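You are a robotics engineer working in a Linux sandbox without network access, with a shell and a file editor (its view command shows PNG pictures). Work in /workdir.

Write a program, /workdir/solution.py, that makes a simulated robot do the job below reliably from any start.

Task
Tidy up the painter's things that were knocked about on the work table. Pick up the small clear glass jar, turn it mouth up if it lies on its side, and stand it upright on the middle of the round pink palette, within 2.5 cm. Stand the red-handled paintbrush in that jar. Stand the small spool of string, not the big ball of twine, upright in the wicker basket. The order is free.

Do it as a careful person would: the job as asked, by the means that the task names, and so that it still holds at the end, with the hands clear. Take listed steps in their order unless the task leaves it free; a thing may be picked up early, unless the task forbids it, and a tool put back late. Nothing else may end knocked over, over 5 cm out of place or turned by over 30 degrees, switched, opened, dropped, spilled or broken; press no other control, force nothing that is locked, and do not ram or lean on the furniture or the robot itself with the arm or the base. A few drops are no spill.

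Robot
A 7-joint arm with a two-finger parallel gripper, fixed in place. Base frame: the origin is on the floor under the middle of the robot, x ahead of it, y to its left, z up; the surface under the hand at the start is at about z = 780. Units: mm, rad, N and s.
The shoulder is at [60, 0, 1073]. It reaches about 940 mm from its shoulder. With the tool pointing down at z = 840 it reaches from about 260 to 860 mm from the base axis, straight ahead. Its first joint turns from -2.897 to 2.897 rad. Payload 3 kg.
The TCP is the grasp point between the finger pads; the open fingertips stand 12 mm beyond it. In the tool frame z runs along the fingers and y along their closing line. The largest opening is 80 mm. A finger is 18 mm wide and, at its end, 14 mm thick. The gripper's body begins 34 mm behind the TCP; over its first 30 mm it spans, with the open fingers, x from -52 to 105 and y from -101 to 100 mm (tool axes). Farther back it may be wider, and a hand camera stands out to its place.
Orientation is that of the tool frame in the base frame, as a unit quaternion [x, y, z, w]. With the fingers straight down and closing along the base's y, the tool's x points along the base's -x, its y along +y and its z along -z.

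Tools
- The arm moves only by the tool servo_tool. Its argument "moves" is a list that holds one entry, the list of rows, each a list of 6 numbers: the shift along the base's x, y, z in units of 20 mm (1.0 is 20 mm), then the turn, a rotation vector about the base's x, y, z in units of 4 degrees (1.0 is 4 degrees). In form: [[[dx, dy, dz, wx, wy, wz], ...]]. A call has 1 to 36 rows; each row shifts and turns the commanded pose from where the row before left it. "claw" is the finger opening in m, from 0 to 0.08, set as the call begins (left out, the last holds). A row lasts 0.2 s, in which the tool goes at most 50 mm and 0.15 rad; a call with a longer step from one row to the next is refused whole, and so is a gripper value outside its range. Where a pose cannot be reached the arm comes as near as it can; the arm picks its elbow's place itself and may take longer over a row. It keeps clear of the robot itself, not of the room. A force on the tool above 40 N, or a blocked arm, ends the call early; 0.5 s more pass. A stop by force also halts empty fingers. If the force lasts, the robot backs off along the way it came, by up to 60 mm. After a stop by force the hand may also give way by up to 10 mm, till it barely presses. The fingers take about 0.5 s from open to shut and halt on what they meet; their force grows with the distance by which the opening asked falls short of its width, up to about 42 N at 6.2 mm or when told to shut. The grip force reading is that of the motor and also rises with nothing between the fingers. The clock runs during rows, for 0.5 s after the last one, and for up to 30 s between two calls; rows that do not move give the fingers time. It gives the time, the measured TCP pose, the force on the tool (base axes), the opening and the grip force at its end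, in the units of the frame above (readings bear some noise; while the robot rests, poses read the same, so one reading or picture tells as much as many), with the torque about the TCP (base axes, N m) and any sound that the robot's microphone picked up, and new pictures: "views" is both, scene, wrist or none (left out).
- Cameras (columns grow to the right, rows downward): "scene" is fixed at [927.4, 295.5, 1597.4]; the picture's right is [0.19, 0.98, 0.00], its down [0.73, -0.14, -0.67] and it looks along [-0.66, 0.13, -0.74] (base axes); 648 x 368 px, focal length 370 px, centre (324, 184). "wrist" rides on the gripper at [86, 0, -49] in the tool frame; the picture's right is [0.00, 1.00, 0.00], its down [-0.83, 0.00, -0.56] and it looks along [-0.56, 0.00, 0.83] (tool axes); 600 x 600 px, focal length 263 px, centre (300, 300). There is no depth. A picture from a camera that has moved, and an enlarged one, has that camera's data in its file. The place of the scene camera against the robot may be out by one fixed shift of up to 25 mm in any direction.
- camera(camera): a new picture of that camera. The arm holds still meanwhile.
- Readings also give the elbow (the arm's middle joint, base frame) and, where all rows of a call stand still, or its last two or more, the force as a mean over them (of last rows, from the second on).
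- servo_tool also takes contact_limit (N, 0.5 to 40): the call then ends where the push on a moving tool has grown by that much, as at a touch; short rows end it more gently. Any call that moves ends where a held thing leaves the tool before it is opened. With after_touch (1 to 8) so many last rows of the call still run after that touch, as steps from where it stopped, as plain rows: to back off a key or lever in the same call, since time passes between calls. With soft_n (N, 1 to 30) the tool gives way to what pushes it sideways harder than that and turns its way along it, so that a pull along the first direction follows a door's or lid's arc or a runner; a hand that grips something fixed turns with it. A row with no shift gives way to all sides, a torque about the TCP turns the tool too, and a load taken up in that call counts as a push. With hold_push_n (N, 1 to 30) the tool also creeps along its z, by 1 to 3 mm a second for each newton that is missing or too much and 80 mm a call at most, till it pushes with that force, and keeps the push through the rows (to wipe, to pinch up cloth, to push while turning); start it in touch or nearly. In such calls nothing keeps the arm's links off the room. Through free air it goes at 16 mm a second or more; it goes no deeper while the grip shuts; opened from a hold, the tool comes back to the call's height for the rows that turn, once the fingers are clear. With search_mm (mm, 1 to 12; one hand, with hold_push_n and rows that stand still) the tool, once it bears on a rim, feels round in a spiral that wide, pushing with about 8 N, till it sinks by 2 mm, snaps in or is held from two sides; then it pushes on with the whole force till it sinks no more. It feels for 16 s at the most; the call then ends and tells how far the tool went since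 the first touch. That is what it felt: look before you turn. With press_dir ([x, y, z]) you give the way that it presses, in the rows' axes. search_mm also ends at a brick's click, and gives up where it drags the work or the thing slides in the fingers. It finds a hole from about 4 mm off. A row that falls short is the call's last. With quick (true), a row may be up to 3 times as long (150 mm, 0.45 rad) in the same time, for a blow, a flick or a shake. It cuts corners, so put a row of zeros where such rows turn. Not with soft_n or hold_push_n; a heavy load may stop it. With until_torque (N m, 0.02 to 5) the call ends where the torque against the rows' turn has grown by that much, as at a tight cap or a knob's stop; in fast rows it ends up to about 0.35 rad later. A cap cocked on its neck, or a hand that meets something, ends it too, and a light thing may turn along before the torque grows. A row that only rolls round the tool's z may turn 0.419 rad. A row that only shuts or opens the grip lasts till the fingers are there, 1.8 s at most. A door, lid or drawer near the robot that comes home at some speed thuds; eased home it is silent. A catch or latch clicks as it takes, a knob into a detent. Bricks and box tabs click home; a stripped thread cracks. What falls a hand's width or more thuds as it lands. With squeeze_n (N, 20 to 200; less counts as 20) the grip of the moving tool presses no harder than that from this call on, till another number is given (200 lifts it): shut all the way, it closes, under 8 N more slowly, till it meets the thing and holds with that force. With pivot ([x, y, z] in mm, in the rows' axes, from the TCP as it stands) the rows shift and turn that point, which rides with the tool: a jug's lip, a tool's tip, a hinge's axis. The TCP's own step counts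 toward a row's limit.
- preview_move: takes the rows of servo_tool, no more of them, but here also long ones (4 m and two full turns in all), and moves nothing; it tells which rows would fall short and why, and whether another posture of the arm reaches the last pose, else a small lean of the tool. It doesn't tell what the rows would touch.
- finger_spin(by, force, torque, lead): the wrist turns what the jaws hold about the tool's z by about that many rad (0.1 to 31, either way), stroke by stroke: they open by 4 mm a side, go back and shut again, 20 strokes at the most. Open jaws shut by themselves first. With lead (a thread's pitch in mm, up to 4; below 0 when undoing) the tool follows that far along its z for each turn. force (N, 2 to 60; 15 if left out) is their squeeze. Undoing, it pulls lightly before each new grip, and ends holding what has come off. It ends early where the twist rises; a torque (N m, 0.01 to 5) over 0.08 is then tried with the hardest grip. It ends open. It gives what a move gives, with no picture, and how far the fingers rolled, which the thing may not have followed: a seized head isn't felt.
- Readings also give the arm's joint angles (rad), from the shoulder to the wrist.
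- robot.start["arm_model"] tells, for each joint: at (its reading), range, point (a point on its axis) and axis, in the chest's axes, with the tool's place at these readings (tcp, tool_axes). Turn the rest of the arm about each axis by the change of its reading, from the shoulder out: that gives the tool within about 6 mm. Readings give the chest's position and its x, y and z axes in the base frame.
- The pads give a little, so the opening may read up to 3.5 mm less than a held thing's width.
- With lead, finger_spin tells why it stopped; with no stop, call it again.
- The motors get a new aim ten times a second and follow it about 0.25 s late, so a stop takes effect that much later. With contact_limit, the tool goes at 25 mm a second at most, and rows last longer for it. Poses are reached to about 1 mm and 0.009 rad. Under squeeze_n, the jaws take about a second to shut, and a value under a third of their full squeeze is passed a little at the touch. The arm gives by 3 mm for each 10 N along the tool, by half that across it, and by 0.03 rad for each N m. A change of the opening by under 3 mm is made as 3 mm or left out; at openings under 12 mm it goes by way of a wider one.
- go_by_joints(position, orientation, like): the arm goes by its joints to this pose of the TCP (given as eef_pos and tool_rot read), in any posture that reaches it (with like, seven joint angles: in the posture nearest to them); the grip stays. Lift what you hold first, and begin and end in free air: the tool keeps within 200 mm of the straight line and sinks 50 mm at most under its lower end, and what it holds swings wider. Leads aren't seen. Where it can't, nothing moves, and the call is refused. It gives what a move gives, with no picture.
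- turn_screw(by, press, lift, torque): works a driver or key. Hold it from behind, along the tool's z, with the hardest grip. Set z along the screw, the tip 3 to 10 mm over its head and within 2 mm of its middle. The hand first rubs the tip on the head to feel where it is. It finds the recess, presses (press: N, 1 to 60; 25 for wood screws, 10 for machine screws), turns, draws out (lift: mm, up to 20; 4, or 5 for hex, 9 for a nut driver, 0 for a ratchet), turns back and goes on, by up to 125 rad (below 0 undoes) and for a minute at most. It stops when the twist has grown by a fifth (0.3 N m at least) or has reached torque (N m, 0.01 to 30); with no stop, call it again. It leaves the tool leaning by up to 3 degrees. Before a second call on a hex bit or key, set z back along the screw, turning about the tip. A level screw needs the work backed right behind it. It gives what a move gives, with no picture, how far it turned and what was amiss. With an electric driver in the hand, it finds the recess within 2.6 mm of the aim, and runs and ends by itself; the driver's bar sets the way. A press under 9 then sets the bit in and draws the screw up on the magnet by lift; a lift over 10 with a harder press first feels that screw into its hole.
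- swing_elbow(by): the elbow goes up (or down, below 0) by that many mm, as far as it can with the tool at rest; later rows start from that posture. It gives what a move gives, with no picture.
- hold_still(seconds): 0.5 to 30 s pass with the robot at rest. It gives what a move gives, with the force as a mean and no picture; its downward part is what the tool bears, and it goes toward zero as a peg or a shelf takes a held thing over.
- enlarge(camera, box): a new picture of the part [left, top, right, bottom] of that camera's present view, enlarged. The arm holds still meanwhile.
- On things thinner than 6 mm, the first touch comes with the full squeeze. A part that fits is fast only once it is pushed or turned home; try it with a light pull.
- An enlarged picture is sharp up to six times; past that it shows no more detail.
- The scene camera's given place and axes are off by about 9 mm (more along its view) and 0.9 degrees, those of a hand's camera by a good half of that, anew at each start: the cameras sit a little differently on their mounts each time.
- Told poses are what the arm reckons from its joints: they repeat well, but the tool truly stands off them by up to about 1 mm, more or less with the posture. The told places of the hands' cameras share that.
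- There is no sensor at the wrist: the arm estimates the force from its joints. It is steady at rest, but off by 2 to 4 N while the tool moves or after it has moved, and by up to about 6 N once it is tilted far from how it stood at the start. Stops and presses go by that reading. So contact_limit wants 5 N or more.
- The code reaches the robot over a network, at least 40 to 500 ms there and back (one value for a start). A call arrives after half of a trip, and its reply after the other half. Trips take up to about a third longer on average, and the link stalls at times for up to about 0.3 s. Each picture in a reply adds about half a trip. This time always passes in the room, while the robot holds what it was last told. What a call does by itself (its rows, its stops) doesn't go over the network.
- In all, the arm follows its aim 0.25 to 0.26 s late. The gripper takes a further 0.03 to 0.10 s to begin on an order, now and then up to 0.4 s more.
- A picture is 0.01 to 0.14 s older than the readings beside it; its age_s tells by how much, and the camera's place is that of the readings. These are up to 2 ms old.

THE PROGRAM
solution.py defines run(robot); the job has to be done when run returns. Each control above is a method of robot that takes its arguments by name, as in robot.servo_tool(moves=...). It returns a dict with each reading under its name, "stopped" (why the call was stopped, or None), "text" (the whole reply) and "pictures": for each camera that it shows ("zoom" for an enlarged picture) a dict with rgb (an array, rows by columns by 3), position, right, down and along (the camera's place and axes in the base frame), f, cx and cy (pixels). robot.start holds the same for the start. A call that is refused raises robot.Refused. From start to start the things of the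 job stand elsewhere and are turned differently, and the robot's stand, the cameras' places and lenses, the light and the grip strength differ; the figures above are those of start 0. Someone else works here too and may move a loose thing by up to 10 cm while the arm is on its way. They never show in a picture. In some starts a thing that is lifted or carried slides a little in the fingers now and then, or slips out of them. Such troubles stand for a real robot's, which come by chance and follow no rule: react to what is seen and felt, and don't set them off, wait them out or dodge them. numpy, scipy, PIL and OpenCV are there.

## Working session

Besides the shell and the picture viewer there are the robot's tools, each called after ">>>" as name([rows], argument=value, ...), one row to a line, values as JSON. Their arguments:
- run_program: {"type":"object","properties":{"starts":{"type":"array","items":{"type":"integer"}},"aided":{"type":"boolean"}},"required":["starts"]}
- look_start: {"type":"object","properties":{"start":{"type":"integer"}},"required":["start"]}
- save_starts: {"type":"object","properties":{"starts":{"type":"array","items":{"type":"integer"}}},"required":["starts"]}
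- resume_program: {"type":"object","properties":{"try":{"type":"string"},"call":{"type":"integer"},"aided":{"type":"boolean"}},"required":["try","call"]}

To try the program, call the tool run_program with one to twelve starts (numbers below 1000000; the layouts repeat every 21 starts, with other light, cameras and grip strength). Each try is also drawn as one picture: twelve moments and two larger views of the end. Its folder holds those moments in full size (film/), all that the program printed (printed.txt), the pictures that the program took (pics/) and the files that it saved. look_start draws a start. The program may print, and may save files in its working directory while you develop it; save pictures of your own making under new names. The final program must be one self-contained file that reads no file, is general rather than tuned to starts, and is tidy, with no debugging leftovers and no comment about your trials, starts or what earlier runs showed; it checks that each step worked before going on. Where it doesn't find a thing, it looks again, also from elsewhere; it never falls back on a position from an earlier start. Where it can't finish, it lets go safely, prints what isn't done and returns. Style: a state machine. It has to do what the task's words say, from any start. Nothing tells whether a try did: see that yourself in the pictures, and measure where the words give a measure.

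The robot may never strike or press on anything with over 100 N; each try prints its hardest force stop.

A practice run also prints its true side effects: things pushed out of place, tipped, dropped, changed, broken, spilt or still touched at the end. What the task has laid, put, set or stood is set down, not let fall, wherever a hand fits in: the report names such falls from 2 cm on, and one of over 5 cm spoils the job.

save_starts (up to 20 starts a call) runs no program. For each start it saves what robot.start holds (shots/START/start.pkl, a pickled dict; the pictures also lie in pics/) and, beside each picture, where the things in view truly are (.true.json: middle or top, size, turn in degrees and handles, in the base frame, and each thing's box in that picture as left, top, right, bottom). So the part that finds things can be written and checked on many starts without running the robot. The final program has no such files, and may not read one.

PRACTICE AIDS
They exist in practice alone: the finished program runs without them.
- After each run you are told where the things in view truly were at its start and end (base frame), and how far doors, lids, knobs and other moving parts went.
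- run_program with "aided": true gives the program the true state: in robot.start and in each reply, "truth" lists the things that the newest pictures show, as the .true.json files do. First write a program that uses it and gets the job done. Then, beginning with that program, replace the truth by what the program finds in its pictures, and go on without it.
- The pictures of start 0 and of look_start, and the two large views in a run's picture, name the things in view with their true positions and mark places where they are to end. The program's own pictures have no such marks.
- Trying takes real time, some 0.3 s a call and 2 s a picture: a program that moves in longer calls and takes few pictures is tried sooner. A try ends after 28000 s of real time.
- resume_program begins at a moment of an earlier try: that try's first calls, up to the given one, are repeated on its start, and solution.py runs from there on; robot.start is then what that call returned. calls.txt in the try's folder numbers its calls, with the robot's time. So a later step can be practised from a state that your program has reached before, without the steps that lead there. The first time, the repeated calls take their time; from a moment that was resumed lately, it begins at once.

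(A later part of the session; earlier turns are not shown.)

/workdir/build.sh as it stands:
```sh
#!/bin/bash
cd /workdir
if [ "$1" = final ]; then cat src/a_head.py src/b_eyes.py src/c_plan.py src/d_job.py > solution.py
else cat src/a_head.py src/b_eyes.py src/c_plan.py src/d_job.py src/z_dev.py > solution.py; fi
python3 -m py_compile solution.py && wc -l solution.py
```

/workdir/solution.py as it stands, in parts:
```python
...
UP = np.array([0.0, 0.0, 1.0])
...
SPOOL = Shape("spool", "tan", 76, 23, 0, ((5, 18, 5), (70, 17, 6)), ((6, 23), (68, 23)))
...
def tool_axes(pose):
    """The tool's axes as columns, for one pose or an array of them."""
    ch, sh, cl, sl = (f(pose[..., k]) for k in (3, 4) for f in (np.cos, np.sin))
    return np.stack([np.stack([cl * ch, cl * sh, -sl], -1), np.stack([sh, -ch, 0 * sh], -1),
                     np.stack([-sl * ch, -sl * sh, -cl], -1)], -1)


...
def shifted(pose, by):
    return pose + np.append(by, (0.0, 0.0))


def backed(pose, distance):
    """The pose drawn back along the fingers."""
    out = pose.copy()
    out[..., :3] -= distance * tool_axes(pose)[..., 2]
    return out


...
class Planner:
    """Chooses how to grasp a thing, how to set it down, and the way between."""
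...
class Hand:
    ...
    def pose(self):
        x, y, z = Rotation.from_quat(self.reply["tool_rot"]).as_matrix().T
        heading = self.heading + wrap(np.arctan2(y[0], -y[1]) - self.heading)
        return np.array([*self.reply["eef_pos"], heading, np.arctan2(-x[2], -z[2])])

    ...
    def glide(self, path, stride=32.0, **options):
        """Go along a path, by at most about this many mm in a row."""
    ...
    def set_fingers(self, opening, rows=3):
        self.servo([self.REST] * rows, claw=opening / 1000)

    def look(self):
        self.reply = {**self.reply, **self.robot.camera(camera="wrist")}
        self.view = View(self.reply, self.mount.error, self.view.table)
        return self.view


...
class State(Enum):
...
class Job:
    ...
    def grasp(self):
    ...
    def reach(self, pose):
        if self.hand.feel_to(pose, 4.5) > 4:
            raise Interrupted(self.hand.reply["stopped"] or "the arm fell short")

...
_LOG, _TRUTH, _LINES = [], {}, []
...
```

```bash
cd /workdir && dev/sum.sh 011 012 | cut -c1-170 | head -120
```

```text
===== 011_start13
SURV#0 search spool 0.61 seen 4.4 [617. 515. 812.] [-0.64 -0.76 0.08] err [3.02 5.5 3.06] tilt90
PREP#24 no plan
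PREP#24 plan cost 11.1 spool home=False g=[634. 533. 815.][411. 2.] s=[203. 505. 809.][347. 0.]
INSP#50 search basket 0.38 seen 1.7 [642. 535. 830.] [0. 0. 1.] err [-5.6 -15.83] tiltNone
PREP#58 no plan
PREP#58 plan cost 8.0 spool home=False g=[159. 510. 803.][346. -45.] s=[176. 506. 835.][421. 45.]
CARR#68 hold sc 0.60 d=8 [44. 0. 38.] 56.7 w=44.9 at [175. 506. 855.] err [-1.05 -2.92 -3.75] tilt1 mine12
CARR#68 no plan
CARR#68 !! carry no way to set it down
CARR#71 hold NONE err [-0.64 -2.22 -4.15] tilt1
CARR#71 no plan
CARR#71 !! carry no way to set it down
CARR#74 hold NONE err [-0.95 -2.61 -3.87] tilt1
CARR#74 no plan
CARR#74 !! carry no way to set it down
CARR#77 no plan
CARR#77 !! carry no way to set it down
CARR#80 hold NONE err [-1.62 -3.39 -4.28] tilt0
CARR#80 no plan
CARR#80 !! carry no way to set it down
PUT_#83 #84 z=843.1 w=0.0 F=[0.4, -0.7, -2.4] stopped in row 27: the held thing left the tool; the commanded pose is now the measured one
PUT_#83 !! put_back stopped in row 27: the held thing left the tool; the commanded pose is now the measured one
PREP#104 no plan
PREP#104 plan cost 8.0 spool home=False g=[157. 509. 803.][348. -45.] s=[173. 505. 835.][421. 45.]
GRAS#107 hold sc 0.81 d=27 [17. -0. 55.] 34.3 w=45.2 at [157. 508. 823.] err [2.24 0.22 0.23] tilt90 mine79
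CARR#114 hold sc 0.69 d=11 [23. 0. 50.] 48.0 w=43.2 at [174. 505. 856.] err [0.56 -1.1 -1.04] tilt1 mine3
CARR#114 no plan
CARR#114 !! carry no way to set it down
CARR#117 no plan
CARR#117 !! carry no way to set it down
CARR#120 no plan
CARR#120 !! carry no way to set it down
CARR#123 no plan
CARR#123 !! carry no way to set it down
CARR#126 no plan
CARR#126 !! carry no way to set it down
PREP#150 plan cost 3.0 jar home=True g=[448. 395. 814.][314. -44.] s=[359. 516. 862.][315. 45.]
PREP#187 plan cost 2.3 brush home=True g=[354. 331. 795.][415. -8.] s=[358. 510. 923.][285. 82.]
ALIG#200 hold sc 0.90 d=13 [112. -0. 22.] 86.4 w=12.5 at [359. 507. 1023.] err [-0.1 5.03 11.94] tilt91 mine3
SURV#210 refit brush 0.60 seen 4.0 [356. 519. 908.] [0. -0. 1.] err [0.13 1.4 12.39] tilt90
PREP#226 no plan
PREP#226 plan cost 7.2 spool home=False g=[154. 509. 805.][348. -53.] s=[170. 505. 834.][317. 35.]
GRAS#229 hold sc 0.87 d=7 [26. -0. 49.] 26.6 w=43.9 at [153. 509. 825.] err [2.21 -0.23 0.54] tilt90 mine80
CARR#236 #237 z=869.9 w=0.0 F=[1.7, 0.6, -0.6] stopped in row 21: the held thing left the tool; the commanded pose is now the measured one
CARR#236 !! carry stopped in row 21: the held thing left the tool; the commanded pose is now the measured one
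RECO#237 JOINTS go_by_joints [1.31 -0.28 0.04 2.17 0.01 1.34 -0.01] [154.9, 440.1, 1139.9] None
SURV#241 refit spool 0.28 seen 4.0 [171. 499. 804.] [-0.88 0.48 0.02] err [-15.13 9.68 -14.37] tilt0
PREP#257 plan cost 3.2 spool home=True g=[187. 491. 841.][375. -10.] s=[650. 553. 847.][372. -10.]
RELE#272 JOINTS go_by_joints [0.73 -0.27 0.02 2.17 0.01 1.35 -0.01] [388.3, 307.9, 1140.1] None | tops 161 97 104 105 106 105 105 102 90 90 90 90 98 144 115 288 288 243 9
===== 012_start16
PREP#24 plan cost 11.9 spool home=True g=[5. 666. 851.][379. -23.] s=[724. 563. 857.][384. -23.]
PREP#60 plan cost 3.3 jar home=True g=[449. 327. 814.][315. -44.] s=[152. 480. 862.][379. 45.]
PREP#95 plan cost 10.5 brush home=True g=[221. 374. 795.][242. -8.] s=[156. 476. 895.][334. 82.]
GRAS#98 hold NONE err [-80.93 35.6 0.85] tilt0
GRAS#98 !! grasp the thing is not before the fingers
SURV#104 refit brush 0.00 seen 3.3 [221. 375. 787.] [0.47 0.88 0.] err [-80.92 35.59 0.85] tilt0
PREP#120 plan cost 0.9 brush home=True g=[321. 360. 795.][227. -15.] s=[154. 473. 924.][319. 75.]
CARR#130 refit jar 0.50 seen 1.0 [148. 479. 834.] [0. 0. 1.] err [-1.29 -1.16 0.5] tilt0
CARR#130 search jar 0.50 seen 1.0 [148. 479. 834.] [0. 0. 1.] err [-1.29 -1.16 0.5] tilt0
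ALIG#133 hold sc 0.90 d=11 [113. 1. 36.] 79.6 w=12.6 at [158. 475. 1027.] err [-4.1 1.46 10.1] tilt92 mine3
SURV#143 search jar 0.50 seen 4.0 [147. 480. 834.] [0. 0. 1.] err [-2.29 -0.17 0.5] tilt0
SURV#143 refit jar 0.50 seen 4.0 [147. 480. 834.] [0. 0. 1.] err [-2.3 -0.17 0.5] tilt0
SURV#143 refit brush 0.09 seen 4.0 [168. 467. 900.] [0.3 -0.17 0.94] err [-3.78 -0.59 12.68] tilt118 | tops 206 198 219 155 289 289 247
===== 012_start18
PREP#24 plan cost 3.4 spool home=True g=[401. 662. 841.][392. -10.] s=[875. 109. 847.][367. -10.]
PREP#58 plan cost 3.3 jar home=True g=[499. 116. 815.][270. -36.] s=[514. 206. 864.][309. 53.]
PREP#91 plan cost 1.4 brush home=True g=[279. 450. 795.][447. -15.] s=[519. 204. 924.][324. 75.]
RELE#109 JOINTS go_by_joints [0.46 -0.28 -0.04 2.17 -0.01 1.35 0.01] [472.0, 180.9, 1139.8] None | tops 190 123 289 289 249
===== 012_start19
INSP#16 search basket 0.46 seen 2.0 [585. 659. 830.] [0. 0. 1.] err [-2.38 -15.93] tiltNone
PREP#24 plan cost 5.6 spool home=True g=[234. 627. 847.][404. -23.] s=[588. 677. 853.][396. -23.]
CARR#34 #35 z=930.9 w=0.0 F=[-0.5, -2.6, 0.0] stopped in row 7: the held thing left the tool; the commanded pose is now the measured one
CARR#34 !! carry stopped in row 7: the held thing left the tool; the commanded pose is now the measured one
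SURV#38 refit spool 0.01 seen 3.1 [229. 638. 818.] [0. 0. 1.] err [-54.19 34.63 0.] tilt0
INSP#46 search basket 0.22 seen 1.8 [611. 663. 830.] [0. 0. 1.] err [23.83 -12.46] tiltNone
PREP#54 plan cost 5.0 spool home=True g=[283. 604. 841.][414. -23.] s=[588. 676. 847.][411. -23.]
CARR#64 #65 z=909.9 w=0.0 F=[-1.7, -1.5, -0.7] stopped in row 5: the held thing left the tool; the commanded pose is now the measured one
CARR#64 !! carry stopped in row 5: the held thing left the tool; the commanded pose is now the measured one
SURV#68 refit spool 0.13 seen 3.7 [291. 603. 818.] [0. 0. 1.] err [-16.48 -10.57 0.] tilt0
INSP#76 search basket 0.89 seen 1.7 [594. 676. 830.] [0. 0. 1.] err [7.29 0.84] tiltNone
PREP#84 plan cost 5.1 spool home=True g=[307. 614. 841.][397. -23.] s=[594. 676. 847.][411. -23.]
PREP#118 plan cost 3.9 jar home=True g=[354. 425. 831.][314. -22.] s=[320. 452. 864.][434. 53.]
ALIG#131 hold sc 0.68 d=6 [62. 2. 48.] 59.5 w=61.9 at [319. 454. 899.] err [1.27 -1.72 -4.01] tilt3 mine1
PREP#156 plan cost 14.5 brush home=True g=[192. 428. 794.][309. -0.] s=[312. 456. 894.][315. -90.]
CARR#166 refit jar 0.43 seen 1.0 [315. 454. 834.] [0. 0. 1.] err [-2.36 3.93 0.5] tilt0
CARR#166 search jar 0.42 seen 1.0 [315. 454. 834.] [0. 0. 1.] err [-2.4 3.9 0.5] tilt0
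SURV#175 search jar 0.50 seen 4.0 [316. 452. 834.] [0. 0. 1.] err [-0.61 1.86 0.5] tilt0
SURV#175 refit jar 0.50 seen 4.0 [316. 452. 834.] [0. 0. 1.] err [-0.6 1.88 0.5] tilt0 | tops 197 193 191 126 119 121 259 259
===== 012_start20
PREP#24 plan cost 5.4 spool home=True g=[231. 489. 841.][385. -23.] s=[630. 647. 847.][408. -23.]
PREP#58 plan cost 3.0 jar home=True g=[447. 400. 815.][314. -36.] s=[312. 399. 864.][328. 53.]
RELE#72 JOINTS go_by_joints [1.34 -0.29 -0.3 2.17 -0.09 1.35 0.07] [300.5, 380.3, 1139.9] None
PREP#92 plan cost 4.0 brush home=True g=[397. 196. 795.][154. -15.] s=[316. 394. 924.][313. 75.]
ALIG#106 hold sc 0.93 d=11 [113. -1. 40.] 78.3 w=12.5 at [318. 392. 1027.] err [-3.18 4.89 8.92] tilt91 mine2
SURV#116 refit brush 0.66 seen 4.0 [339. 398. 902.] [0.29 -0.01 0.96] err [1.9 0.25 7.51] tilt106 | tops 191 119 289 289 247
```

```bash
cd /workdir && cat > dev/exp1.py <<'E'

_po = Planner.poses_on
def _grasp(self):
    g = shifted(self.plan.grasp, (self.things[SPOOL].foot[2] + 76 - 26 - self.plan.grasp[2]) * UP)
    self.hand.glide(backed(g, 60), 12); self.reach(g); self.hand.set_fingers(0, 5)
    self.hand.glide(shifted(self.hand.pose, 60 * UP), 8); base = self.hand.pose; t0 = self.hand.reply['clock']
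    for k in range(9):
        try: self.hand.glide(shifted(base, (0, 0, 30 * (k % 2))) + (0, 0, 0, 0.5 * (k % 2), 0), 14)
        except Interrupted as e: print('LOST', self.hand.reply['clock'] - t0, e); return State.END
        self.hand.look(); t = _TRUTH['string spool']
        print(round(self.hand.reply['clock'] - t0), ((np.array(t['centre']) - self.hand.pose[:3]) @ tool_axes(self.hand.pose)).round(), t['tilt'], self.hand.opening)
    return State.END
Job.grasp = _grasp
FAR_STOPS = FAR_STOPS[2:3]
E
./build.sh; cat dev/exp1.py >> solution.py
```

```text
1676 solution.py
```

>>> run_program(starts=[13,19,14,17,7], aided=true)

```text
start 13: the program ran to its end; ended at 98 s after 43 calls; force stops 0; side effects: twine spool is still touched; picture: runs/013_start13/film.png
truly, at the start (base frame, mm): brush jar middle [468.0, 374.0, 811.0], turned -143.0 degrees; round palette middle [356.0, 516.0, 786.0], turned -127.0 degrees; string spool middle [114.0, 508.0, 818.0], turned -124.0 degrees; wicker basket top [648.0, 552.0, 786.0], turned -43.0 degrees; wash brush middle [370.0, 353.0, 786.0], turned -125.0 degrees; wash brush jar top [495.0, 347.0, 810.0], turned -143.0 degrees; twine offcut middle [40.0, 681.0, 782.0]
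truly, at the end (base frame, mm): brush jar middle [468.0, 374.0, 811.0], turned -143.0 degrees; round palette middle [356.0, 516.0, 786.0], turned -127.0 degrees; string spool middle [114.0, 509.0, 878.0], turned -123.0 degrees; wicker basket top [648.0, 552.0, 786.0], turned -43.0 degrees; wash brush middle [370.0, 353.0, 786.0], turned -125.0 degrees; wash brush jar top [495.0, 347.0, 810.0], turned -143.0 degrees; twine offcut middle [40.0, 681.0, 782.0]; card set middle [214.0, 762.0, 819.0], turned 153.0 degrees; paperback book middle [232.0, 747.0, 797.0], turned 155.0 degrees; card set middle [219.0, 764.0, 822.0], turned 165.0 degrees; card set middle [221.0, 768.0, 825.0], turned 157.0 degrees; card set middle [228.0, 769.0, 828.0], turned 162.0 degrees; class timetable middle [255.0, 795.0, 808.0], its own corners [[362.0, 828.0, 791.0], [205.0, 894.0, 789.0], [148.0, 760.0, 814.0], [305.0, 694.0, 814.0]], 100% lying open; gift tag middle [-92.0, 859.0, 786.0], turned -165.0 degrees; empty envelope middle [-118.0, 853.0, 785.0], its own corners [[-66.0, 912.0, 788.0], [-155.0, 923.0, 790.0], [-171.0, 794.0, 780.0], [-81.0, 783.0, 780.0]], 100% lying open
truly, parts that move: stickered laptop lid turns from 0 (shut) to 135 (open) degrees: 107 at the start, 107 to 107 on the way, 107 at the end
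1 [-3.  0. 11.] 0 45.2
5 [-3.  0. 12.] 0 45.2
9 [-3.  1. 11.] 0 45.2
13 [-3.  0. 11.] 0 45.2
16 [-4.  0. 11.] 0 45.2
20 [-3.  0. 11.] 0 45.2
24 [-3. -0. 11.] 0 45.2
28 [-3. -0. 11.] 0 45.2
32 [-3. -0. 12.] 0 45.2

start 19: the program ran to its end; ended at 133 s after 64 calls; force stops 0; side effects: twine spool is still touched; picture: runs/013_start19/film.png
truly, at the start (base frame, mm): brush jar middle [374.0, 405.0, 818.0], turned -169.0 degrees; round palette middle [319.0, 448.0, 786.0], turned -75.0 degrees; string spool middle [235.0, 626.0, 818.0], turned 35.0 degrees; wicker basket top [587.0, 675.0, 786.0], turned 56.0 degrees; wash brush middle [193.0, 426.0, 786.0], turned -51.0 degrees; wash brush jar top [400.0, 377.0, 810.0], turned -169.0 degrees; twine ball middle [475.0, 288.0, 829.0], turned 136.0 degrees
truly, at the end (base frame, mm): brush jar middle [374.0, 405.0, 818.0], turned -169.0 degrees; round palette middle [319.0, 448.0, 786.0], turned -75.0 degrees; string spool middle [235.0, 572.0, 878.0], turned 39.0 degrees; wicker basket top [587.0, 675.0, 786.0], turned 56.0 degrees; wash brush middle [193.0, 426.0, 786.0], turned -51.0 degrees; wash brush jar top [400.0, 377.0, 810.0], turned -169.0 degrees; paperback book middle [161.0, 747.0, 797.0], turned 155.0 degrees; card set middle [158.0, 769.0, 828.0], turned 162.0 degrees; card set middle [148.0, 764.0, 822.0], turned 165.0 degrees; card set middle [143.0, 762.0, 819.0], turned 153.0 degrees; card set middle [150.0, 768.0, 825.0], turned 157.0 degrees; card set middle [138.0, 764.0, 816.0], turned 161.0 degrees; class timetable middle [184.0, 795.0, 808.0], its own corners [[291.0, 828.0, 791.0], [134.0, 894.0, 789.0], [77.0, 760.0, 814.0], [234.0, 694.0, 814.0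]], 100% lying open; twine offcut middle [-31.0, 681.0, 782.0]; red folder middle [330.0, 866.0, 782.0], turned 149.0 degrees; card packet middle [303.0, 877.0, 789.0], turned 171.0 degrees
truly, parts that move: stickered laptop lid turns from 0 (shut) to 135 (open) degrees: 107 at the start, 107 to 107 on the way, 107 at the end
1 [-6. -0. 12.] 0 44.5
4 [-5. -1. 11.] 0 44.5
7 [-6. -1. 12.] 0 44.5
10 [-6. -0. 12.] 0 44.5
13 [-6. -1. 11.] 0 44.5
16 [-5. -1. 12.] 0 44.5
19 [-6. -1. 11.] 0 44.5
22 [-6. -1. 12.] 0 44.5
25 [-6. -1. 11.] 0 44.5

start 14: the program ran to its end; ended at 81 s after 43 calls; force stops 0; side effects: none; picture: runs/013_start14/film.png
truly, at the start (base frame, mm): brush jar middle [505.0, 343.0, 811.0], turned -140.0 degrees; round palette middle [440.0, 532.0, 786.0], turned 144.0 degrees; string spool middle [56.0, 480.0, 818.0], turned -129.0 degrees; wicker basket top [738.0, 482.0, 786.0], turned 141.0 degrees; wash brush middle [342.0, 216.0, 786.0], turned -40.0 degrees; wash brush jar top [531.0, 315.0, 810.0], turned -140.0 degrees; twine ball middle [584.0, 250.0, 829.0], turned 135.0 degrees
truly, at the end (base frame, mm): brush jar middle [505.0, 343.0, 811.0], turned -140.0 degrees; round palette middle [440.0, 532.0, 786.0], turned 144.0 degrees; string spool middle [124.0, 440.0, 818.0], turned -125.0 degrees; wicker basket top [738.0, 482.0, 786.0], turned 141.0 degrees; wash brush middle [342.0, 216.0, 786.0], turned -40.0 degrees; wash brush jar top [531.0, 315.0, 810.0], turned -140.0 degrees; twine offcut middle [75.0, 646.0, 782.0]; card set middle [249.0, 727.0, 819.0], turned 153.0 degrees; card set middle [254.0, 729.0, 822.0], turned 165.0 degrees; paperback book middle [268.0, 712.0, 797.0],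 turned 155.0 degrees; card set middle [256.0, 732.0, 825.0], turned 157.0 degrees; card set middle [264.0, 734.0, 828.0], turned 162.0 degrees; class timetable middle [291.0, 760.0, 808.0], its own corners [[397.0, 793.0, 791.0], [240.0, 859.0, 789.0], [183.0, 725.0, 814.0], [340.0, 659.0, 814.0]], 100% lying open; gift tag middle [-57.0, 823.0, 786.0], turned -165.0 degrees; empty envelope middle [-83.0, 817.0, 785.0], its own corners [[-30.0, 876.0, 788.0], [-120.0, 887.0, 790.0], [-135.0, 759.0, 780.0], [-46.0, 748.0, 780.0]], 100% lying open; card sleeve middle [-58.0, 879.0, 788.0], turned -169.0 degrees
truly, parts that move: stickered laptop lid turns from 0 (shut) to 135 (open) degrees: 107 at the start, 107 to 107 on the way, 107 at the end
1 [16. 67. 80.] 0 0.0
4 [-29.  78.  98.] 0 0.0
7 [16. 68. 79.] 0 0.0
10 [-29.  77.  99.] 0 0.0
14 [16. 67. 80.] 0 0.0
17 [-29.  77.  98.] 0 0.0
20 [16. 68. 80.] 0 0.0
23 [-27.  78.  98.] 0 0.0
26 [15. 68. 80.] 0 0.0

start 17: the program ran to its end; ended at 87 s after 43 calls; force stops 0; side effects: none; picture: runs/013_start17/film.png
truly, at the start (base frame, mm): brush jar middle [434.0, 343.0, 811.0], turned -140.0 degrees; round palette middle [375.0, 473.0, 786.0], turned 21.0 degrees; string spool middle [325.0, 585.0, 818.0], turned -127.0 degrees; wicker basket top [614.0, 600.0, 786.0], turned -146.0 degrees; wash brush middle [65.0, 380.0, 786.0], turned -44.0 degrees; wash brush jar top [461.0, 315.0, 810.0], turned -140.0 degrees; twine ball middle [514.0, 250.0, 829.0], turned 135.0 degrees
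truly, at the end (base frame, mm): brush jar middle [434.0, 343.0, 811.0], turned -140.0 degrees; round palette middle [375.0, 473.0, 786.0], turned 21.0 degrees; string spool middle [273.0, 575.0, 818.0], turned -128.0 degrees; wicker basket top [614.0, 600.0, 786.0], turned -146.0 degrees; wash brush middle [65.0, 380.0, 786.0], turned -44.0 degrees; wash brush jar top [461.0, 315.0, 810.0], turned -140.0 degrees; paperback book middle [197.0, 712.0, 797.0], turned 155.0 degrees; card set middle [193.0, 734.0, 828.0], turned 162.0 degrees; card set middle [186.0, 732.0, 825.0], turned 157.0 degrees; card set middle [183.0, 729.0, 822.0], turned 165.0 degrees; card set middle [178.0, 727.0, 819.0], turned 153.0 degrees; class timetable middle [220.0, 760.0, 808.0], its own corners [[326.0, 793.0, 791.0], [169.0, 859.0, 789.0], [113.0, 725.0, 814.0], [269.0, 659.0, 814.0]], 100% lying open; card set middle [174.0, 729.0, 816.0], turned 161.0 degrees; red folder middle [366.0, 830.0, 782.0], turned 149.0 degrees; drawing pad middle [356.0, 838.0, 785.0], turned 145.0 degrees; card packet middle [338.0, 842.0, 789.0], turned 171.0 degrees
truly, parts that move: stickered laptop lid turns from 0 (shut) to 135 (open) degrees: 107 at the start, 107 to 107 on the way, 107 at the end
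1 [-53. -32.  63.] 0 0.0
4 [-38. -48.  96.] 0 0.0
7 [-53. -33.  63.] 0 0.0
10 [-37. -48.  97.] 0 0.0
13 [-53. -31.  64.] 0 0.0
17 [-38. -48.  96.] 0 0.0
20 [-53. -33.  63.] 0 0.0
23 [-38. -47.  97.] 0 0.0
26 [-54. -33.  63.] 0 0.0

start 7: the program ran to its end; ended at 81 s after 43 calls; force stops 0; side effects: twine spool is still touched; picture: runs/013_start7/film.png
truly, at the start (base frame, mm): brush jar middle [499.0, -14.0, 811.0], turned 175.0 degrees; round palette middle [602.0, 83.0, 786.0], turned -134.0 degrees; string spool middle [365.0, 336.0, 818.0], turned 11.0 degrees; wicker basket top [895.0, 5.0, 786.0], turned 96.0 degrees; wash brush middle [348.0, 209.0, 786.0], turned -148.0 degrees; wash brush jar top [498.0, -53.0, 810.0], turned 175.0 degrees; twine ball middle [490.0, -136.0, 829.0], turned 90.0 degrees
truly, at the end (base frame, mm): brush jar middle [499.0, -14.0, 811.0], turned 175.0 degrees; round palette middle [602.0, 83.0, 786.0], turned -134.0 degrees; string spool middle [365.0, 336.0, 878.0], turned 12.0 degrees; wicker basket top [895.0, 5.0, 786.0], turned 96.0 degrees; wash brush middle [348.0, 209.0, 786.0], turned -148.0 degrees; wash brush jar top [498.0, -53.0, 810.0], turned 175.0 degrees; twine offcut middle [410.0, 504.0, 782.0]; card set middle [590.0, 438.0, 819.0], turned 108.0 degrees; paperback book middle [593.0, 415.0, 797.0], turned 110.0 degrees; card set middle [595.0, 436.0, 822.0], turned 120.0 degrees; card set middle [599.0, 437.0, 825.0], turned 112.0 degrees; card set middle [605.0, 433.0, 828.0], turned 117.0 degrees; class timetable middle [643.0, 432.0, 808.0], its own corners [[741.0, 380.0, 791.0], [677.0, 538.0, 789.0], [542.0, 483.0, 814.0], [606.0, 326.0, 814.0]], 100%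 lying open; gift tag middle [442.0, 722.0, 786.0], turned 150.0 degrees; empty envelope middle [419.0, 737.0, 785.0], its own corners [[498.0, 741.0, 788.0], [443.0, 812.0, 790.0], [340.0, 732.0, 780.0], [396.0, 661.0, 780.0]], 100% lying open; card packet middle [784.0, 406.0, 789.0], turned 126.0 degrees
truly, parts that move: stickered laptop lid turns from 0 (shut) to 135 (open) degrees: 107 at the start, 107 to 107 on the way, 107 at the end
1 [-2.  0. 12.] 0 44.6
4 [-2.  1. 12.] 0 44.6
7 [-2.  1. 12.] 0 44.6
11 [-2.  1. 11.] 0 44.6
14 [-1.  1. 12.] 0 44.6
17 [-3.  1. 12.] 0 44.6
20 [-2.  1. 12.] 0 44.6
23 [-3.  1. 12.] 0 44.6
27 [-1.  1. 12.] 0 44.6
```

```bash
cd /workdir; ls; cat build.sh; wc -l src/*.py; cat src/a_head.py
```

```text
__pycache__
build.sh
dev
pics
runs
shots
solution.py
src
start0
#!/bin/bash
cd /workdir
if [ "$1" = final ]; then cat src/a_head.py src/b_eyes.py src/c_plan.py src/d_job.py > solution.py
else cat src/a_head.py src/b_eyes.py src/c_plan.py src/d_job.py src/z_dev.py > solution.py; fi
python3 -m py_compile solution.py && wc -l solution.py
  186 src/a_head.py
  495 src/b_eyes.py
  385 src/c_plan.py
  529 src/d_job.py
   81 src/z_dev.py
 1676 total
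"""Tidy the painter's things: spool into the basket, jar onto the palette, brush into the jar.

The hand camera is calibrated on the grain of the table. Things are found by fitting their
outlines to its pictures, and whatever else stands about is carved out of the same pictures.
A state machine moves one thing at a time, and looks before each grasp and each release.

Units are mm and rad. A pose is (x, y, z, heading, lean): the closing line of the fingers stays
level, the camera's side of the hand points along the heading, and the hand leans toward it.
"""
import contextlib
import copy
import itertools
from collections import Counter, namedtuple
from enum import Enum, auto
from functools import cached_property

import cv2
import numpy as np
from scipy import ndimage
from scipy.optimize import least_squares
from scipy.spatial.transform import Rotation

TABLE = 780.0
UP = np.array([0.0, 0.0, 1.0])
CAMERA = np.array([86.0, 0.0, -49.0])
FULL_OPENING = 80.0

# Every thing is a body of revolution about a rod that runs from its foot to its top.
# rims: (station, radius, rounding) of both ends; flank: (station, radius) of both ends.
Shape = namedtuple("Shape", "name colour length radius floor rims flank")
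Rod = namedtuple("Rod", "foot axis")

JAR = Shape("jar", "glass", 85, 32, 4, ((2, 28, 2), (81, 30.5, 3.5)), ((4, 30), (72, 30)))
SPOOL = Shape("spool", "tan", 76, 23, 0, ((5, 18, 5), (70, 17, 6)), ((6, 23), (68, 23)))
BRUSH = Shape("brush", "red", 200, 6.6, 0, ((0, 6.6, 0), (149, 6.6, 0)), ((3, 6.6), (146, 6.6)))
PALETTE = Shape("palette", "pink", 12, 50, 12, ((0, 49, 0), (12, 50, 0)), ((0, 49), (12, 50)))
BASKET = Shape("basket", "dark", 101, 132, 6, ((4, 98, 4), (92, 121, 9)), ((6, 102), (88, 126)))
LIP = JAR._replace(rims=((80, 31, 3), (81, 31, 3)), flank=((80, 34), (81, 34)))
STEM = BRUSH._replace(rims=((85, 6.6, 0), (149, 6.6, 0)), flank=((85, 6.6), (146, 6.6)))
SHAPES = (PALETTE, BASKET, BRUSH, JAR, SPOOL)
LOOSE = (SPOOL, JAR, BRUSH)
HOME_OF = {SPOOL: BASKET, JAR: PALETTE, BRUSH: JAR}
JAR_SLOPE = 0.02
FERRULE, BRISTLES, HEAD_RADIUS = (151, 168), (175, 196), 14.5


# ---------------------------------------------------------------------------------- geometry

def unit(v):
    return v / np.maximum(np.linalg.norm(v, axis=-1, keepdims=True), 1e-9)


def level(azimuth):
    return np.array([np.cos(azimuth), np.sin(azimuth), 0.0])


def bearing(v):
    return np.arctan2(v[..., 1], v[..., 0])


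def level_distance(a, b):
    return np.linalg.norm((a - b)[..., :2], axis=-1)


def wrap(angle):
    return (angle + np.pi) % (2 * np.pi) - np.pi


def ramp(value, zero, one):
    return np.clip((value - zero) / (one - zero), 0, 1)


def tool_axes(pose):
    """The tool's axes as columns, for one pose or an array of them."""
    ch, sh, cl, sl = (f(pose[..., k]) for k in (3, 4) for f in (np.cos, np.sin))
    return np.stack([np.stack([cl * ch, cl * sh, -sl], -1), np.stack([sh, -ch, 0 * sh], -1),
                     np.stack([-sl * ch, -sl * sh, -cl], -1)], -1)


def to_world(pose, points):
    return pose[..., None, :3] + points @ np.swapaxes(tool_axes(pose), -1, -2)


def shifted(pose, by):
    return pose + np.append(by, (0.0, 0.0))


def backed(pose, distance):
    """The pose drawn back along the fingers."""
    out = pose.copy()
    out[..., :3] -= distance * tool_axes(pose)[..., 2]
    return out


def station(rod, distance):
    return rod.foot + np.multiply.outer(distance, rod.axis)


def middle(shape, rod):
    return station(rod, shape.length / 2)


def is_upright(rod):
    return rod.axis[2] > 0.95


def rod_in_tool(pose, rod):
    axes = tool_axes(pose)
    return Rod((rod.foot - pose[:3]) @ axes, rod.axis @ axes)


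def rod_in_world(pose, hold):
    axes = tool_axes(pose)
    return Rod(pose[:3] + axes @ hold.foot, axes @ hold.axis)


def box_points(*spans, step=14.0):
    """Points on the faces of a box that is given by its three spans."""
    ticks = [np.linspace(a, b, int(np.ceil(abs(b - a) / step)) + 1) for a, b in spans]
    points = np.array(list(itertools.product(*ticks)))
    return points[np.any([np.isin(points[:, k], spans[k]) for k in range(3)], axis=0)]


def finger_parts(opening):
    """Corners of the convex parts of both fingers, in tool axes."""
    tip = box_points((-9, 9), (0, 14), (-9, 12), step=30)
    shank = np.vstack([box_points((-9, 9), (4, 14), (-10, -9), step=30),
                       box_points((-11, 11), (10, 28), (-34, -24), step=30)])
    return [(part + (0, opening / 2, 0)) * (1, side, 1) for part in (tip, shank) for side in (1, -1)]


def hand_points():
    """Points on the palm, its two attachments and the last link of the arm, in tool axes."""
    around = np.linspace(0, 2 * np.pi, 12, endpoint=False)
    link = [(45 * np.cos(a), 45 * np.sin(a), z) for a in around for z in (-105, -135, -165)]
    return np.vstack([box_points((-20, 20), (-100, 100), (-34, -34), step=20),
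                      box_points((-28, 28), (-101, 101), (-90, -90), step=50),
                      box_points((-52, -30), (-17, 17), (-78, -38), step=22),
                      box_points((78, 105), (-14, 14), (-70, -38), step=30),
                      box_points((-25, 25), (-95, -60), (-140, -105), step=50), link])


def ring_points(shape, rod, stations, count):
    across = unit(np.cross(rod.axis, (0.3, 0.9, 0.1)))
    angles = np.linspace(0, 2 * np.pi, count, endpoint=False)
    ring = np.c_[np.cos(angles), np.sin(angles)] @ [across, np.cross(rod.axis, across)]
    return (station(rod, stations)[:, None] + shape.radius * ring).reshape(-1, 3)


def rim_points(shape, rod):
    return ring_points(shape, rod, [shape.length], 24)


def surface_points(shape, rod):
    return ring_points(shape, rod, np.linspace(0, shape.length, shape.length // 20 + 2), 10)


def displacement(shape, one, other):
    """How far apart two places of a thing are, at the end where they differ most."""
    ends = [0, shape.length]
    return np.linalg.norm(station(one, ends) - station(other, ends), axis=1).max()


def distance_to(shape, rod, points):
    """How far points lie outside a thing. Only the basket counts as hollow."""
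    along = (points - rod.foot) @ rod.axis
    out = np.sqrt(np.maximum(np.sum((points - rod.foot) ** 2, -1) - along ** 2, 0))
    if shape is BASKET:
        (s0, r0, _), (s1, r1, thickness) = shape.rims
        share = ramp((along - s0) * (s1 - s0) + (out - r0) * (r1 - r0), 0,
                     (s1 - s0) ** 2 + (r1 - r0) ** 2)
        return np.hypot(along - s0 - share * (s1 - s0), out - r0 - share * (r1 - r0)) - thickness
    beyond, out = np.abs(along - shape.length / 2) - shape.length / 2, out - shape.radius
    return (np.hypot(np.maximum(beyond, 0), np.maximum(out, 0))
            + np.minimum(np.maximum(beyond, out), 0))


def leeway_in_basket(basket, points):
    """How far points lie inside the basket's wall, or else above its rim."""
    height = points[..., 2] - basket.foot[2]
    return np.maximum(np.interp(height, (6, 80), (92, 111)) - level_distance(points, basket.foot),
                      height - BASKET.length)


HAND = hand_points()
```

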